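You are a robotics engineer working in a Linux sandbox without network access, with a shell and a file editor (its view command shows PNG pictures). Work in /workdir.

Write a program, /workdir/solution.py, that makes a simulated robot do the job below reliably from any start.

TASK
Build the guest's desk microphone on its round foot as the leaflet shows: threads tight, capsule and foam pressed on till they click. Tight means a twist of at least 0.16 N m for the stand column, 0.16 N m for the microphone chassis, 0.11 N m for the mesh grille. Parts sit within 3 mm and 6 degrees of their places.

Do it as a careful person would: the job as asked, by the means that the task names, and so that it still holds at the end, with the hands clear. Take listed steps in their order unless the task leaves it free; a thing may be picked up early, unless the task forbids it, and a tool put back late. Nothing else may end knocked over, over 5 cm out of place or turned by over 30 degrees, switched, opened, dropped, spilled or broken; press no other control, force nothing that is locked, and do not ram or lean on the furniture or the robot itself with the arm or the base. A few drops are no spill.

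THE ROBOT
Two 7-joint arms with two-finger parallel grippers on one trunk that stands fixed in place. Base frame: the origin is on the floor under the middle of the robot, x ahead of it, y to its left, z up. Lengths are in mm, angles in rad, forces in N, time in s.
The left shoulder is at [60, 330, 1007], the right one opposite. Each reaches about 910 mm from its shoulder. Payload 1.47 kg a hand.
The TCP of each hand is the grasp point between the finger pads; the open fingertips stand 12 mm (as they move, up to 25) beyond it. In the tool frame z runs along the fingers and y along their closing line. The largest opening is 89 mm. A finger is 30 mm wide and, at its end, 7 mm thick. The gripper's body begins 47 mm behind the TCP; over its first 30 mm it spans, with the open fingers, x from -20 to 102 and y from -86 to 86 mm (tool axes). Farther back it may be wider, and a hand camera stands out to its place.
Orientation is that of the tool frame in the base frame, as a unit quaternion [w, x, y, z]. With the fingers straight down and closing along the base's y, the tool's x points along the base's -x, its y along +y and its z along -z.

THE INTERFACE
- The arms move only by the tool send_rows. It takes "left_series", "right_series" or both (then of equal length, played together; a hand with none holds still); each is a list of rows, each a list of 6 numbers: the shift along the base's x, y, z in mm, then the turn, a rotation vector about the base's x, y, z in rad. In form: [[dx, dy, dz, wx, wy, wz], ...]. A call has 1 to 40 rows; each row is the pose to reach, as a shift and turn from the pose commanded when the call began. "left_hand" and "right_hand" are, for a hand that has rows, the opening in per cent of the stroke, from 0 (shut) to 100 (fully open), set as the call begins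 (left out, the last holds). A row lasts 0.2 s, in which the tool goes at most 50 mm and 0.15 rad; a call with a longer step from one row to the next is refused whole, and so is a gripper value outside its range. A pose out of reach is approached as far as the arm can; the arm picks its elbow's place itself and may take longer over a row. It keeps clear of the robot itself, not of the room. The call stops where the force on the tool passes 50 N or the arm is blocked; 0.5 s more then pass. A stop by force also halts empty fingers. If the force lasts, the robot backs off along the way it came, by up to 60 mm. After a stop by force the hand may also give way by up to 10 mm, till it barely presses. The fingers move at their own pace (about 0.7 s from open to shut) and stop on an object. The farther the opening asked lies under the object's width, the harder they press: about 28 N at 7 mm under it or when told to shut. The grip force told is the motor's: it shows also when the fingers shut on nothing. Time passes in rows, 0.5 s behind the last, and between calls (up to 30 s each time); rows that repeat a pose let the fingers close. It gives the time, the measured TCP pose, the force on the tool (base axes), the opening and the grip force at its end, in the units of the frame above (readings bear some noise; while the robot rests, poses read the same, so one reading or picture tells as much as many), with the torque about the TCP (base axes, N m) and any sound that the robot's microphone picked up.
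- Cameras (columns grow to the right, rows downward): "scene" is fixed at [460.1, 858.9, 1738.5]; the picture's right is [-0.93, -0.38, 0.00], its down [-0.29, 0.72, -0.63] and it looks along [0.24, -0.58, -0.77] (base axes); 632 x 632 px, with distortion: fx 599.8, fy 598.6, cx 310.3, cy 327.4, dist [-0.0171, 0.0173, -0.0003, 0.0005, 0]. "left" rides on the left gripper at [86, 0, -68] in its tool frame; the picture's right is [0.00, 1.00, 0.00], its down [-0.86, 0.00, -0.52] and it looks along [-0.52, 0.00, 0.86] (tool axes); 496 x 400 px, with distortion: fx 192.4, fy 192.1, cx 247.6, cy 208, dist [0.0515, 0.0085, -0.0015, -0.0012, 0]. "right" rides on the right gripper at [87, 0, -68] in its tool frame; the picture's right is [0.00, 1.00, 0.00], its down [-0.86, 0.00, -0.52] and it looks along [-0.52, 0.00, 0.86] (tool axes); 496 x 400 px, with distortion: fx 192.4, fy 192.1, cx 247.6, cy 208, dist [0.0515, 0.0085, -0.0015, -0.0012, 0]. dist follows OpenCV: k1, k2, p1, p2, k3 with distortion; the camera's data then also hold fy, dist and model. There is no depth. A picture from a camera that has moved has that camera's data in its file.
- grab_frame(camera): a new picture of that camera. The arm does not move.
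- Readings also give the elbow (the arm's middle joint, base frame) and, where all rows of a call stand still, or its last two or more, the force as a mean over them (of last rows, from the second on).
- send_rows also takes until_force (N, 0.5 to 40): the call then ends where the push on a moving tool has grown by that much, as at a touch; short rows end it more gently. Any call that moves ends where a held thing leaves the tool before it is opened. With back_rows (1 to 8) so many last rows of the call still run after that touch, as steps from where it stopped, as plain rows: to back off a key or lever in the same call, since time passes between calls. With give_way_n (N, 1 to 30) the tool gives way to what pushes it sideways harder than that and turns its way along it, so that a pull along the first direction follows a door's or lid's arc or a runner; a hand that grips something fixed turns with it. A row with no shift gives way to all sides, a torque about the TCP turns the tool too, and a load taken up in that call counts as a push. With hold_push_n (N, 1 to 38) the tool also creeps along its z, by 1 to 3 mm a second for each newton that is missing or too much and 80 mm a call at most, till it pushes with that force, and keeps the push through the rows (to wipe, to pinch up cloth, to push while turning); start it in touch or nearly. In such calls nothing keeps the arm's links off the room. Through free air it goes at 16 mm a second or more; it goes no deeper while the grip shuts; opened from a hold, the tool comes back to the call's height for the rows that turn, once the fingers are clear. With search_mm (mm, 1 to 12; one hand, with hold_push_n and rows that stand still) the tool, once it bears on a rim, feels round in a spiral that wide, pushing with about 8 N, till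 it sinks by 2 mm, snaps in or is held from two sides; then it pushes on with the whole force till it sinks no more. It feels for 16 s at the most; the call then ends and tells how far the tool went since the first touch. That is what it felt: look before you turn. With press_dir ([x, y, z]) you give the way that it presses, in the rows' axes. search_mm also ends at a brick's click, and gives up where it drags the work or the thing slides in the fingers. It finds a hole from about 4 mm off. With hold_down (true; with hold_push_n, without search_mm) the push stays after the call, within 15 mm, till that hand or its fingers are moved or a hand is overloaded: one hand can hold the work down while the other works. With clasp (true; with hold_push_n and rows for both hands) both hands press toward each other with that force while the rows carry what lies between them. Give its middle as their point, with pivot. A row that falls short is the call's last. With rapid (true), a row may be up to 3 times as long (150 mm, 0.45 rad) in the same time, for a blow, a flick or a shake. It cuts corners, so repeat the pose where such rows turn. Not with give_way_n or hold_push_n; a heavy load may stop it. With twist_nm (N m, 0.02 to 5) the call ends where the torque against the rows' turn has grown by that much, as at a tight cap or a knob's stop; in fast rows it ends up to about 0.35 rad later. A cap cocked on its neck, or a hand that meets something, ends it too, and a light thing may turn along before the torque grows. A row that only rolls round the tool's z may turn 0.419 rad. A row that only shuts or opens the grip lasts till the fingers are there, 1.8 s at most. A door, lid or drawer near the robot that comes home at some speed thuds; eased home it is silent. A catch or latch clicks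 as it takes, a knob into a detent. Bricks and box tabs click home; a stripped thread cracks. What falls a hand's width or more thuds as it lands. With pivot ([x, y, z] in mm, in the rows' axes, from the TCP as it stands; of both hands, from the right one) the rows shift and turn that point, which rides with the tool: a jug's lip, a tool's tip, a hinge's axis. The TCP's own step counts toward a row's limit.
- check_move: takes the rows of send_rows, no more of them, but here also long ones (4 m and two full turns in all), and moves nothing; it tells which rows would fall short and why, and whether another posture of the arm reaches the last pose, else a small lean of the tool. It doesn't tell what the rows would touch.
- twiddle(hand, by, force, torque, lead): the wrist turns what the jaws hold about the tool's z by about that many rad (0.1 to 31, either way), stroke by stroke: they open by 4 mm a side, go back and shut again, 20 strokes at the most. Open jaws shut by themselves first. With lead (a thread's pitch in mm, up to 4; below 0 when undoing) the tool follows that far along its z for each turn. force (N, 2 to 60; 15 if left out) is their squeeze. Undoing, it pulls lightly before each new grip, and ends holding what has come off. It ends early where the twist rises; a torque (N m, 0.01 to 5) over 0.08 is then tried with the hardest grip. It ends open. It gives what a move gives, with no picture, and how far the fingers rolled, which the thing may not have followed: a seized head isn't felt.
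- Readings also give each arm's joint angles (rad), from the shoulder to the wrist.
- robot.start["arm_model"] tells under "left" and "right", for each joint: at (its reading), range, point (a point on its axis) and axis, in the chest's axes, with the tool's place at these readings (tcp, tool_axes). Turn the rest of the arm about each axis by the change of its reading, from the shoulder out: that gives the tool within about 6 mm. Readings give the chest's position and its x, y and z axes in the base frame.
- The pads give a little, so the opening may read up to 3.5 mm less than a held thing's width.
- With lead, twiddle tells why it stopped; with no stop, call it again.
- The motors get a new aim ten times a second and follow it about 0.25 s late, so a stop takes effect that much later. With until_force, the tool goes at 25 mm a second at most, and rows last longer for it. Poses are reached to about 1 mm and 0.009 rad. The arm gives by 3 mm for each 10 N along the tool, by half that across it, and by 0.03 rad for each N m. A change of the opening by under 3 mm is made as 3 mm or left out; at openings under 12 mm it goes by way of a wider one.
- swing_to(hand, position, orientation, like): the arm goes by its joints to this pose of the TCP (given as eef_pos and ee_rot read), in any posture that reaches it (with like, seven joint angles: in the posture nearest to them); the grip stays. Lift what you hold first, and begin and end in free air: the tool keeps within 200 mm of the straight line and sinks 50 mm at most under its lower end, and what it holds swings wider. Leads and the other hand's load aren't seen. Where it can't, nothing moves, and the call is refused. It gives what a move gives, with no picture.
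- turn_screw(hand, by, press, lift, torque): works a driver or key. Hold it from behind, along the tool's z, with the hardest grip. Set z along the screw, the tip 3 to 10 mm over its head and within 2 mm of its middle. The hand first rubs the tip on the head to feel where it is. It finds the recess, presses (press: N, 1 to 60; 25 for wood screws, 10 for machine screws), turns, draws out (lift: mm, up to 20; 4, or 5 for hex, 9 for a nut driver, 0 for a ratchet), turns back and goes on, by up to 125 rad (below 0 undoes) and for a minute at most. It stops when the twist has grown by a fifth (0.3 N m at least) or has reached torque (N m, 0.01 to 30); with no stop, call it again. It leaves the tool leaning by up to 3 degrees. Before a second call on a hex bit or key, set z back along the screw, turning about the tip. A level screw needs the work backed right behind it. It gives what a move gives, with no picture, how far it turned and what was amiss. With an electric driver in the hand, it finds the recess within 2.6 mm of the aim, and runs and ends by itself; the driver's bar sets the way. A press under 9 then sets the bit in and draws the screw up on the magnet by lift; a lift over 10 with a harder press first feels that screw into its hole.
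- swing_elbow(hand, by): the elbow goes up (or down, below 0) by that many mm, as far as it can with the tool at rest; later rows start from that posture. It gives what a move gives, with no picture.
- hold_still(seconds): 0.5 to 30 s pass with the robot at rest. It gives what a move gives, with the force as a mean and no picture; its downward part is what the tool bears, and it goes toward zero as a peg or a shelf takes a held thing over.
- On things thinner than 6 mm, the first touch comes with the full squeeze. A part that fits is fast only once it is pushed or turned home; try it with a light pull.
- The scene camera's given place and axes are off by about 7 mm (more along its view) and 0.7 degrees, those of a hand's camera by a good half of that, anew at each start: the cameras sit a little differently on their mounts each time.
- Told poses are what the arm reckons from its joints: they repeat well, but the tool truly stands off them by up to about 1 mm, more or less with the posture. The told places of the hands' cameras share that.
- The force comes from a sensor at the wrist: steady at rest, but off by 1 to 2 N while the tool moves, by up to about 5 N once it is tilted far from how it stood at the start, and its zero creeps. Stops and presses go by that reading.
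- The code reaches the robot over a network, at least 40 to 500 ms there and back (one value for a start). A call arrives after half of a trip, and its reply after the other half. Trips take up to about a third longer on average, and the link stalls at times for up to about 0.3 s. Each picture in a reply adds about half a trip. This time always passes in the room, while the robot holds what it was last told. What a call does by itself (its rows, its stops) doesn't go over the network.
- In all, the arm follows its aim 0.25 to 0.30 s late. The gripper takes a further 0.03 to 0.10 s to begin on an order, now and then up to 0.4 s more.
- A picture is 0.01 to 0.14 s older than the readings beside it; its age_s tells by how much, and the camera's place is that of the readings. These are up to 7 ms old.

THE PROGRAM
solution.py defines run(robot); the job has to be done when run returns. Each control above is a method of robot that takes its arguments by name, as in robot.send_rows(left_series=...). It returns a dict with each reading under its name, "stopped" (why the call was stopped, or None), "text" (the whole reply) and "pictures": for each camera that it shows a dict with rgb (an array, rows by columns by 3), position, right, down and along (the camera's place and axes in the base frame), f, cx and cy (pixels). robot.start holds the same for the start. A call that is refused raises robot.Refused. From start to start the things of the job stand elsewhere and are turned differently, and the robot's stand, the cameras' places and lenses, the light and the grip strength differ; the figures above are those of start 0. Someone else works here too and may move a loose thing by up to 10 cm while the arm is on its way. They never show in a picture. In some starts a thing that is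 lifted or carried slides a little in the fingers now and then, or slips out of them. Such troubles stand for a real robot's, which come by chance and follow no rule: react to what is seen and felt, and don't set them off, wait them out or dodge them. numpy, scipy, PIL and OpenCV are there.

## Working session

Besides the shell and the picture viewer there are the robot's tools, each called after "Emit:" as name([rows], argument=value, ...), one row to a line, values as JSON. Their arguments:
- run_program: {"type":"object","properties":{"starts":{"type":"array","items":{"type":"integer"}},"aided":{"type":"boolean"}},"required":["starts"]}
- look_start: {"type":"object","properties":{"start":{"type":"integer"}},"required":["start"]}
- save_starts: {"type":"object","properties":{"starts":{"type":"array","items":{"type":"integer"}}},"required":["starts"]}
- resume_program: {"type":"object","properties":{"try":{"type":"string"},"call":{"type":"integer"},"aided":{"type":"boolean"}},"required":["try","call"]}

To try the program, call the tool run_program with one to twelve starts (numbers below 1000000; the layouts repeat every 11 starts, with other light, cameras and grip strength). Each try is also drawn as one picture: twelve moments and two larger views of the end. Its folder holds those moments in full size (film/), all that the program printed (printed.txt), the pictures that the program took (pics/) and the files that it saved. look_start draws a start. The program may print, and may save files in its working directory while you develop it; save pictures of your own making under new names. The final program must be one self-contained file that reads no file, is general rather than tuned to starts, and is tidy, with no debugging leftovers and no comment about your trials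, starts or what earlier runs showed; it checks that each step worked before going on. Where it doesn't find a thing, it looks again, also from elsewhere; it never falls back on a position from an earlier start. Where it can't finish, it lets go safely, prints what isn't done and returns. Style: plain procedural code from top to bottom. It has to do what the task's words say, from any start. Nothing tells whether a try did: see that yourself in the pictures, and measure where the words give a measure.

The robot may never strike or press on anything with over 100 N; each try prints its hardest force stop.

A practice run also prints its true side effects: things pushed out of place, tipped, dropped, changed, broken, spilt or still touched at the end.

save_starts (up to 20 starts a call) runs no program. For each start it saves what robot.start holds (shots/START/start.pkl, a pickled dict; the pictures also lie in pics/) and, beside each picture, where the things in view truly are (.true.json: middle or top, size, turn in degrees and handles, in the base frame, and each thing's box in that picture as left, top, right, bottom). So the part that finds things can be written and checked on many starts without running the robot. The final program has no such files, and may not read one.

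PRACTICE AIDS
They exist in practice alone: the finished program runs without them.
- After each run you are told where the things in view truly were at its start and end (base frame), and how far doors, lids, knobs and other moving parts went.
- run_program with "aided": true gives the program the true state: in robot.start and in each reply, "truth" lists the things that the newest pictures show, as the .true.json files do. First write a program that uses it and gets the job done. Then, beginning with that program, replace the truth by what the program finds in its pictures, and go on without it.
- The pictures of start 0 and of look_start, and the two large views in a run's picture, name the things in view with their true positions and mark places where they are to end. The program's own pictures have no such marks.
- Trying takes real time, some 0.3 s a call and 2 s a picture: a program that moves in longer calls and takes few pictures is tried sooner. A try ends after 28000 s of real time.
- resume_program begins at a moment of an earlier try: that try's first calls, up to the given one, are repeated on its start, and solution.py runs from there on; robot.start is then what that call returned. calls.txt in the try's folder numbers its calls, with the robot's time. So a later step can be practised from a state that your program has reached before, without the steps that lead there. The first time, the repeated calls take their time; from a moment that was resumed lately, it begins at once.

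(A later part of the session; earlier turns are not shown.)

View /workdir/w/a.png

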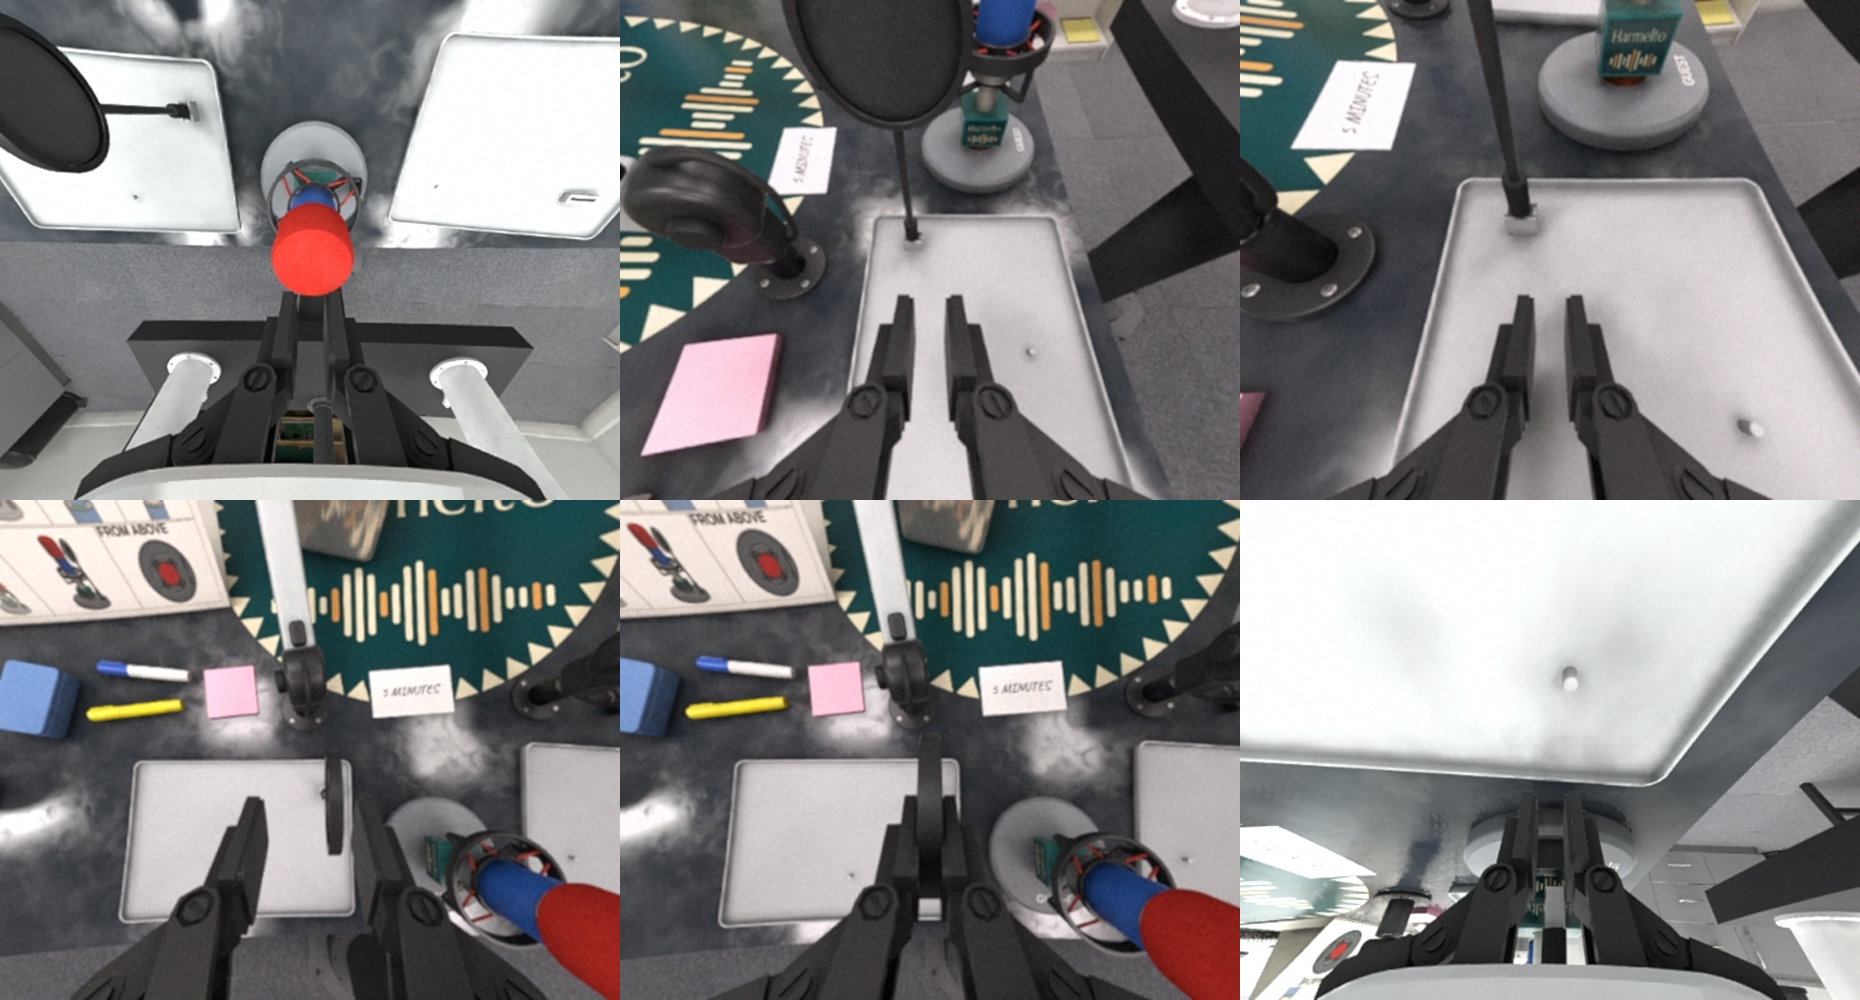

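```bash
cd /workdir; ls; ls w runs; cat w/lib.py w/base.py w/e2.py w/e1.py
```

```text
pics
runs
shots
solution.py
start0
w
runs:
002_start4
003_start7
004_start18
005_start7
006_start7
007_start4
008_start7
009_start7
010_start7
011_start7
012_start7
013_start7
014_start7

w:
a.png
b.png
base.py
c.png
d.png
e1.py
e2.py
leaflet.png
lib.py
sc0.png
sc1.png
sheet.py
import numpy as np, cv2, pickle, json, glob, os
from scipy.spatial.transform import Rotation as Rot
def K(p): return np.array([[p['f'],0,p['cx']],[0,p.get('fy',p['f']),p['cy']],[0,0,1.]])
def Rc(p): return np.array([p['right'],p['down'],p['along']],float)
def proj(p,X):
    X=np.atleast_2d(np.asarray(X,float)); c=(X-np.asarray(p['position']))@Rc(p).T
    x=c[:,0]/c[:,2]; y=c[:,1]/c[:,2]; k1,k2,p1,p2,k3=p['dist']; r=x*x+y*y
    s=1+k1*r+k2*r*r+k3*r**3
    u=x*s+2*p1*x*y+p2*(r+2*x*x); v=y*s+p1*(r+2*y*y)+2*p2*x*y
    return np.c_[u*p['f']+p['cx'],v*p['fy']+p['cy']]
def ray(p,uv):
    uv=np.asarray(uv,float).reshape(-1,1,2)
    n=cv2.undistortPointsIter(uv,K(p),np.asarray(p['dist'],float),None,None,(3,50,1e-9)).reshape(-1,2)
    d=np.c_[n,np.ones(len(n))]@Rc(p); return d/np.linalg.norm(d,axis=1,keepdims=True)
def onz(p,uv,z):
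    d=ray(p,uv); o=np.asarray(p['position'],float); return o+d*((z-o[2])/d[:,2])[:,None]
def tri(obs):
    A=np.zeros((3,3));b=np.zeros(3)
    for p,uv in obs:
        d=ray(p,uv)[0]; M=np.eye(3)-np.outer(d,d); A+=M; b+=M@np.asarray(p['position'])
    return np.linalg.solve(A,b)
def start(i): return pickle.load(open(f'/workdir/shots/{i}/start.pkl','rb'))
def loadpic(f):
    p=json.load(open(f[:-4]+'.json')); p['rgb']=cv2.imread(f)[:,:,::-1].copy()
    for k in ('position','right','down','along','dist'): p[k]=np.array(p[k],float)
    return p
import numpy as np, cv2, json, pickle
from scipy.spatial.transform import Rotation as Rot
S = {}
def upd(r):
    S['r'] = r
    for t in r.get('truth') or []: S.setdefault('T', {})[t['name'].split()[-1]] = t
    return r
def pose(h):
    r = S['r']; q = r[h + '_ee_rot']
    return np.array(r[h + '_eef_pos'], float), Rot.from_quat([q[1], q[2], q[3], q[0]]).as_matrix()
def quat(R):
    x, y, z, w = Rot.from_matrix(R).as_quat()
    return [float(w), float(x), float(y), float(z)]
def Rz(a): return Rot.from_rotvec([0, 0, a]).as_matrix()
def Ry(a): return Rot.from_rotvec([0, a, 0]).as_matrix()
def Rx(a): return Rot.from_rotvec([a, 0, 0]).as_matrix()
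def down(yaw=0.0, pitch=0.0):
    "yaw: azimuth of tool x; pitch: fingers swung toward that azimuth"
    return Rz(yaw) @ Ry(-pitch) @ np.diag([1., -1., -1.])
def rows_to(h, p, R, step=45., turn=0.14):
    p0, R0 = pose(h)
    d = np.array(p, float) - p0; w = Rot.from_matrix(R @ R0.T).as_rotvec()
    n = int(max(1, np.ceil(np.linalg.norm(d) / step), np.ceil(np.linalg.norm(w) / turn)))
    return [[float(x) for x in np.r_[d, w] * (i + 1) / n] for i in range(n)]
def go(h, p, R, step=45., **kw):
    for _ in range(3):
        rows = rows_to(h, p, R, step)
        r = upd(S['robot'].send_rows(**{h + '_series': rows[:40]}, **kw))
        if len(rows) <= 40 or r['stopped']: break
    print('go', h, np.round(p, 1), '->', r[h + '_eef_pos'], r[h + '_joint angles'], 'F', r[h + '_ft_force'], r['stopped'], list(r.get('pictures', {})))
    return r
def swing(h, p, R, **kw):
    try:
        r = upd(S['robot'].swing_to(hand=h, position=[float(x) for x in p], orientation=quat(R), **kw))
        print('swing', h, np.round(p, 1), '->', r[h + '_eef_pos'], r[h + '_joint angles'], r['stopped'])
        return r
    except S['robot'].Refused as e:
        print('swing refused', h, p, e)
def snap(c):
    r = S['robot'].grab_frame(camera=c); S['truth'] = r.get('truth')
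    return r['pictures'][c]
def T(name):
    return S.get('T', {}).get(name)
def show(tag, h, *names):
    r = S['r']
    std = ('time_s', 'left_', 'right_', 'chest', 'left joints', 'right joints')
    extra = [l.replace('the force on the tool changed by as much as was asked', 'force').split('; the commanded')[0] for l in r['text'].split('\n') if not l.startswith(std)]
    print(tag, r[h + '_eef_pos'], 'F', r[h + '_ft_force'], 'T', r[h + '_torque'], 'w', r[h + '_grip_width'], r[h + '_grasp_force'], extra or '',
          *[(n, T(n)['centre'], T(n)['yaw'], T(n)['tilt']) for n in names if T(n)])
def send(h, rows, hand=None, **kw):
    if hand is not None: kw[h + '_hand'] = float(np.clip(hand / 0.89, 0, 100))
    return upd(S['robot'].send_rows(**{h + '_series': [[float(x) for x in r] for r in rows]}, **kw))
def mv(h, p, R=None, step=45., **kw):
    if R is None: R = pose(h)[1]
    return send(h, rows_to(h, p, R, step), **kw)
def rel(h, d, n=1, w=(0, 0, 0), **kw):
    return send(h, [np.r_[d, w] * (i + 1) / n for i in range(n)], **kw)
def grip(h, w): return send(h, [[0] * 6], hand=w)
def fine(h, p, R, **kw):
    mv(h, p, R, **kw)
    for _ in range(3):
        if np.linalg.norm(pose(h)[0] - p) < 0.3: break
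        mv(h, p, R)
def shot(c, name):
    p = snap(c); S.setdefault('shots', {})[name] = dict(p, tool=pose(c) if c != 'scene' else None, truth=S['truth'], width=S['r'].get(c + '_grip_width'))
    pickle.dump(S['shots'], open('shots.pkl', 'wb'))
def tp(n): return np.array(T(n)['centre'][:2])
def pick(h, n, z, yaw, w, lift):
    R = down(yaw); c = tp(n)
    mv(h, [*c, max(pose(h)[0][2], z + 50)], R, hand=w)
    fine(h, [*tp(n), z + 45], R); fine(h, [*tp(n), z], R); grip(h, 0); show('grip ' + n, h, n)
    mv(h, [*tp(n), lift], R, step=20); rel(h, [0, 0, 0], 3); show('lifted', h, n)
def over(h, n, z, yaw, hi):
    R = down(yaw)
    mv(h, [*tp('foot'), hi], R, step=30)
    fine(h, [*tp('foot'), z], R)
    fine(h, [*(pose(h)[0][:2] + tp('foot') - tp(n)), z], R); show('over', h, n, 'foot')
def run(robot):
    S['robot'] = robot; upd(robot.start)
    h = 'right'
    mv(h, [600, -250, 1000], down(0)); snap(h); rel(h, [0, 0, 0])
    pick(h, 'grille', 802, 0, 70, 1025)
    over(h, 'grille', 1020, 2.8, 1025); print(S['r']['right_joint angles'])
    rel(h, [0, 0, -45], 15, until_force=3); show('down', h, 'grille')
    for i in range(4):
        if i: grip(h, 60); rel(h, [0, 0, 0], 12, w=(0, 0, 4.65)); grip(h, 0)
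        t = S['r']['time_s']; r = rel(h, [0, 0, -.7], 12, w=(0, 0, -4.65)); show('turn', h, 'grille'); print(S['r']['right_joint angles'], r['time_s'] - t)
    for i in range(24):
        r = rel(h, [0, 0, 0], 1, w=(0, 0, -.04)); print(r['right_torque'][2], [T(n)['yaw'] for n in ('grille', 'chassis', 'foot')], r.get('heard'))
        if abs(r['right_torque'][2]) > .55: break
    grip(h, 62); rel(h, [0, 0, 40], 2)
    mv(h, [600, -350, 1025], down(0)); snap(h); rel(h, [0, 0, 0])
    n = 'windscreen'; R = down(0)
    mv(h, [*tp(n), 850], R, hand=80); fine(h, [*tp(n), 810], R)
    for w in (60, 56):
        grip(h, w); show('grip', h, n)
    mv(h, [*tp(n), 1050], R, step=20)
    over(h, 'windscreen', 1047, 0, 1050); shot(h, 'f0')
    rel(h, [0, 0, -55], 25, until_force=3); show('down', h, 'windscreen')
    grip(h, 75); show('let', h, 'windscreen'); mv(h, [*tp('foot'), 1060], R); shot(h, 'f1'); grip(h, 14)
    rel(h, [0, 0, -55], 25, until_force=3); show('down', h, 'windscreen')
    for i in range(12):
        r = rel(h, [0, 0, -2], 2); print(r[h + '_eef_pos'][2], r[h + '_ft_force'], T('windscreen')['centre'][2], r.get('heard'))
        if r[h + '_ft_force'][2] > 26 or 'heard' in r['text']: break
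    rel(h, [0, 0, 60], 2); show('let', h, 'windscreen'); shot(h, 'f2')
    mv(h, [450, -350, 1040], down(0)); snap('scene'); rel(h, [0, 0, 0])
    h = 'left'; c = tp('screen'); R = down(-.02, .65); f = tp('foot')
    mv(h, [c[0] - 20, c[1] + 130, 900], down(-1.57, 1.0)); shot(h, 'p0')
    mv(h, [c[0] - 20, c[1] + 90, 800], down(-1.57, 1.0)); shot(h, 'p1')
    mv(h, [c[0] - 20, c[1] + 130, 1030], down(-1.57, 1.0))
    mv(h, [c[0] - 20, c[1] + 20, 1030], R, hand=40); shot(h, 'p2')
    fine(h, [c[0] - 50, c[1], 1020], R); fine(h, [c[0] - 19, c[1], 969], R); grip(h, 0); show('grip', h, 'screen')
    rel(h, [0, 0, 50], 10); show('lift', h, 'screen'); shot(h, 'p3')
    for p in ([f[0] + 70, f[1] + 60], [f[0] + 70, f[1] - 75], [f[0] - 19, f[1] - 75], [f[0] - 19, f[1] - 60]):
        mv(h, [*p, 1019], R, step=15); show('carry', h, 'screen')
    mv('right', [f[0], f[1] - 200, 900], down(-1.57)); mv('right', [f[0], f[1] - 125, 800], down(-1.57, -.3)); shot('right', 'p4'); shot('scene', 's')
```

View /workdir/start0/pics/000_scene.png

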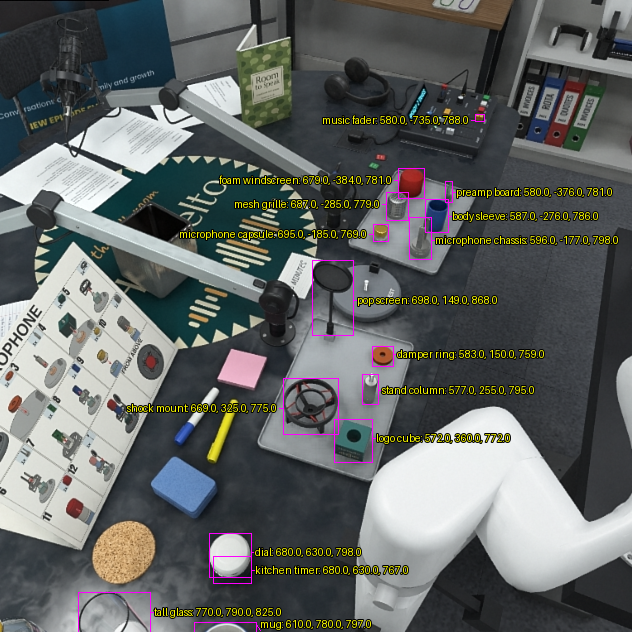

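View /workdir/w/leaflet.png

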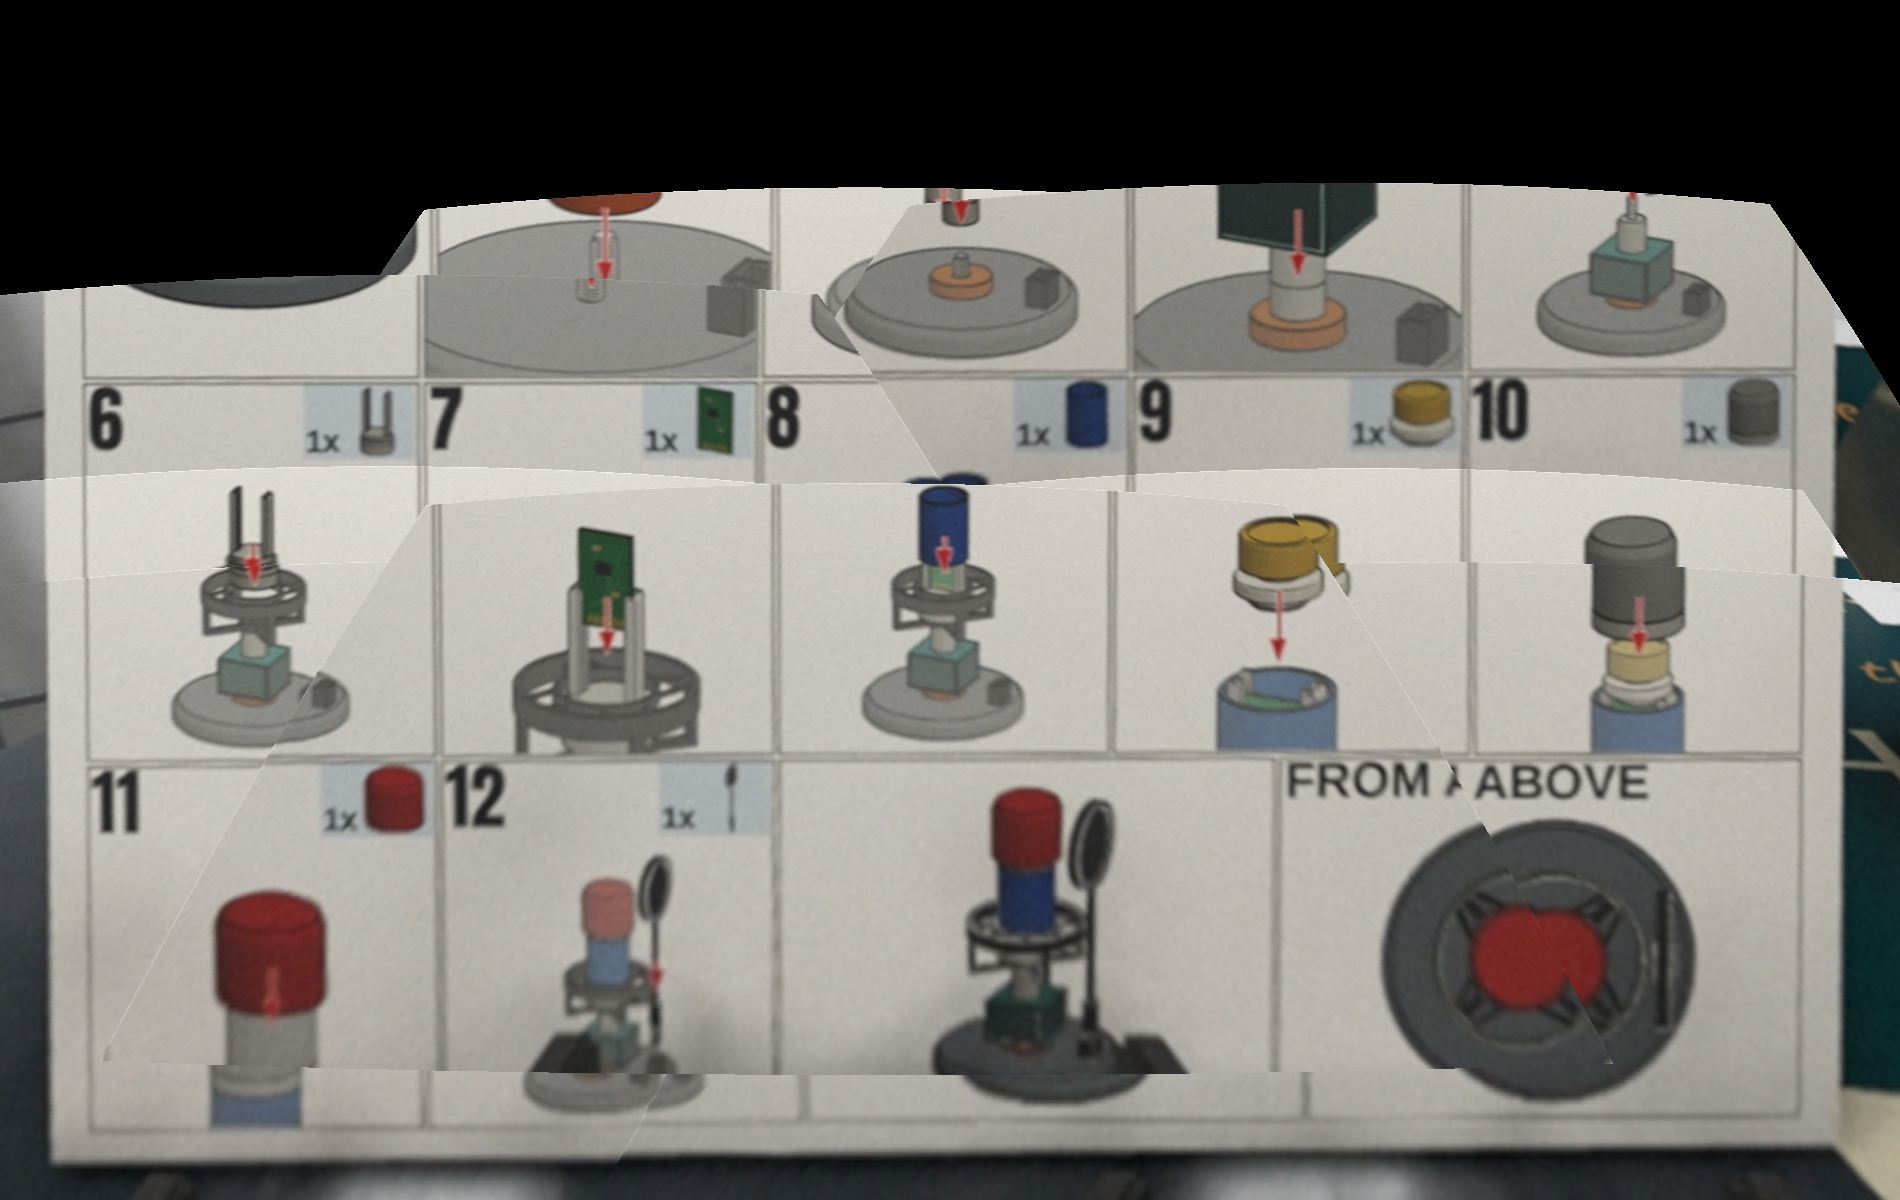

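```bash
cd /workdir; cat w/sheet.py; python3 -c "
import pickle
s=pickle.load(open('runs/004_start18/shots.pkl','rb'))
for k,v in s.items(): print(k, v['position'], v['along'], v.get('width'))
print(s['foot0']['truth'])
"; ls runs/014_start7; cat shots/0/pics/*scene.true.json | head -c 6000
```

```text
import sys
from lib import *
S=pickle.load(open(sorted(glob.glob('/workdir/runs/*'))[-1]+'/shots.pkl','rb'))
names=sys.argv[1:] or list(S)
ims=[cv2.resize(S[k]['rgb'][130:370,128:368,::-1] if S[k]['rgb'].shape[0]==400 else S[k]['rgb'][:,:,::-1],(480,480),interpolation=cv2.INTER_CUBIC) for k in names]
n=min(4,len(ims))
while len(ims)%n: ims.append(ims[0]*0)
cv2.imwrite('/workdir/w/a.png',np.vstack([np.hstack(ims[i:i+n]) for i in range(0,len(ims),n)]))
leaf0 [899.8 456.5 978.8] [ 0.5234  0.0667 -0.8495] None
leaf1 [883.9 566.2 978.1] [ 0.523   0.0674 -0.8497] None
leaf2 [861.4 671.1 960.5] [ 0.5233  0.0661 -0.8496] None
leaf3 [836.5 670.  922.9] [ 0.5258  0.069  -0.8478] None
leaf4 [850.9 561.8 919.1] [ 0.5256  0.0689 -0.848 ] None
leaf5 [866.3 445.2 922.4] [ 0.5258  0.0694 -0.8478] None
leaf6 [846.9 426.8 907.5] [ 0.5192  0.0657 -0.8521] None
leaf7 [832.9 515.9 907.7] [ 0.5273  0.0685 -0.8469] None
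leaf8 [817.1 643.6 907.5] [ 0.5226  0.0678 -0.8499] None
cube0 [447.5 476.2 882.3] [ 0.3611 -0.3756 -0.8536] None
column0 [446.8 370.6 926.5] [ 0.3623 -0.3743 -0.8536] None
ring0 [444.5 265.7 866.9] [ 0.3653 -0.3739 -0.8526] None
mount0 [601.9 459.3 886.9] [-0.002  -0.5165 -0.8564] None
mount1 [601.4 409.5 886.4] [ 0.0041 -0.5188 -0.8549] None
mount2 [601.7 540.4 852.3] [-0.0027 -0.5191 -0.8547] None
mount3 [600.9 551.6 802.6] [ 0.0012 -0.8615 -0.5079] None
mount4 [602.2 372.1 927.1] [-0.5137  0.0017 -0.858 ] None
cube1 [508.7 413.9 867.1] [-0.5169 -0.0031 -0.8561] None
column1 [508.2 308.6 896.7] [-0.5204 -0.0046 -0.8539] None
ring1 [507.4 204.9 856.4] [-0.5217 -0.0027 -0.8532] None
chassis0 [ 466.3 -213.2  933.7] [ 0.3631  0.3693 -0.8554] None
sleeve0 [ 456.9 -313.1  913.7] [ 0.3526  0.3729 -0.8583] None
board0 [ 447.9 -411.9  899.2] [ 0.3587  0.3657 -0.8588] None
windscreen0 [ 545.4 -422.4  903. ] [ 0.3654  0.3726 -0.8531] None
grille0 [ 556.7 -322.7  898.4] [ 0.359   0.3684 -0.8576] None
capsule0 [ 567.1 -223.8  883.8] [ 0.3558  0.3685 -0.8588] None
foot0 [620.1 -57.4 888.3] [-0.0018  0.5161 -0.8565] None
foot1 [621.2   9.6 868.3] [-0.5136 -0.0059 -0.858 ] None
chassis1 [ 527.2 -151.4  907.9] [-0.5185 -0.0034 -0.8551] None
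sleeve1 [ 517.9 -250.3  888.2] [-0.5184 -0.0035 -0.8552] None
board1 [ 509.1 -350.1  879. ] [-0.5193 -0.0037 -0.8546] None
windscreen1 [ 606.9 -359.4  903.8] [-0.5158 -0.0045 -0.8567] None
grille1 [ 616.8 -259.6  912.8] [-0.5196 -0.004  -0.8544] None
capsule1 [ 626.9 -162.1  934.2] [-0.5124  0.0043 -0.8587] None
calls.txt
film
film.png
pics
printed.txt
shots.pkl
solution.py
{"time_s": 0.0, "things": [{"name": "damper ring", "centre": [583.0, 150.0, 759.0], "size": [42.0, 42.0, 10.0], "yaw": -87.0, "tilt": 0, "foot_top_z": [754.0, 764.0], "box": [372, 346, 393, 366]}, {"name": "logo cube", "centre": [572.0, 360.0, 772.0], "size": [52.0, 52.0, 36.0], "yaw": -87.0, "tilt": 0, "foot_top_z": [754.0, 790.0], "box": [334, 419, 372, 462]}, {"name": "shock mount", "centre": [669.0, 325.0, 775.0], "size": [100.0, 100.0, 42.0], "yaw": -87.0, "tilt": 0, "foot_top_z": [754.0, 796.0], "box": [283, 378, 338, 434]}, {"name": "preamp board", "centre": [580.0, -376.0, 781.0], "size": [31.0, 2.0, 54.0], "yaw": -95.0, "tilt": 3, "foot_top_z": [754.0, 808.0], "box": [445, 181, 452, 202]}, {"name": "body sleeve", "centre": [587.0, -276.0, 786.0], "size": [48.0, 48.0, 64.0], "yaw": -95.0, "tilt": 0, "foot_top_z": [754.0, 818.0], "box": [425, 199, 448, 232]}, {"name": "pop screen", "centre": [698.0, 149.0, 868.0], "size": [14.0, 76.0, 228.0], "yaw": -87.0, "tilt": 2, "foot_top_z": [754.0, 982.0], "box": [312, 260, 353, 335]}, {"name": "stand column", "centre": [577.0, 255.0, 795.0], "size": [24.0, 24.0, 82.0], "yaw": -87.0, "tilt": 0, "foot_top_z": [754.0, 836.0], "box": [362, 374, 378, 404]}, {"name": "microphone chassis", "centre": [596.0, -177.0, 798.0], "size": [48.0, 48.0, 88.0], "yaw": -95.0, "tilt": 0, "foot_top_z": [754.0, 842.0], "box": [409, 217, 431, 259]}, {"name": "microphone capsule",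 "centre": [695.0, -185.0, 769.0], "size": [36.0, 36.0, 30.0], "yaw": -95.0, "tilt": 0, "foot_top_z": [754.0, 784.0], "box": [373, 224, 388, 241]}, {"name": "mesh grille", "centre": [687.0, -285.0, 779.0], "size": [48.0, 48.0, 50.0], "yaw": -95.0, "tilt": 0, "foot_top_z": [754.0, 804.0], "box": [386, 192, 408, 220]}, {"name": "foam windscreen", "centre": [679.0, -384.0, 781.0], "size": [59.0, 59.0, 54.0], "yaw": -95.0, "tilt": 0, "foot_top_z": [754.0, 808.0], "box": [398, 168, 424, 198]}, {"name": "mug", "centre": [610.0, 780.0, 797.0], "size": [116.0, 78.0, 95.0], "yaw": 110.0, "tilt": 0, "foot_top_z": [750.0, 845.0], "handles": [[592.0, 830.0, 805.0]], "box": [194, 622, 256, 655]}, {"name": "dial", "centre": [680.0, 630.0, 798.0], "moves": "turns", "axis": [0.0, 0.0, -1.0], "pivot": [680.0, 630.0, 789.0], "now": 0.0, "shut_open": [0.0, 355.0], "box": [209, 533, 251, 577]}, {"name": "kitchen timer", "centre": [680.0, 630.0, 767.0], "size": [62.0, 62.0, 34.0], "yaw": -80.0, "tilt": 0, "foot_top_z": [750.0, 784.0], "box": [213, 556, 251, 583]}, {"name": "music fader", "centre": [580.0, -735.0, 788.0], "handles": [[580.0, -735.0, 789.0]], "moves": "slides", "axis": [1.0, 0.0, 0.0], "now": 0.0, "shut_open": [0.0, 60.0], "box": [475, 114, 484, 121]}, {"name": "tall glass", "centre": [770.0, 790.0, 825.0], "size": [64.0, 62.0, 150.0], "yaw": -90.0, "tilt": 0, "foot_top_z": [750.0, 900.0], "box": [78, 592, 150, 655]}]}Traceback (most recent call last):
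  File "<string>", line 5, in <module>
    print(s['foot0']['truth'])
          ~~~~~~~~~~^^^^^^^^^
KeyError: 'truth'
```

```bash
cd /workdir/w; cat > sheet2.py <<'E'
import sys
from lib import *
S=pickle.load(open(sys.argv[1],'rb'))
names=sys.argv[2:]
ims=[cv2.resize(S[k]['rgb'][:,:,::-1],None,fx=1.25,fy=1.25,interpolation=cv2.INTER_CUBIC) for k in names]
n=min(3,len(ims))
while len(ims)%n: ims.append(ims[0]*0)
cv2.imwrite('/workdir/w/a.png',np.vstack([np.hstack(ims[i:i+n]) for i in range(0,len(ims),n)]))
E
python3 sheet2.py ../runs/004_start18/shots.pkl cube0 column0 ring0 mount0 chassis0 board0 grille0 capsule0 foot0
```

```text
(no output)
```

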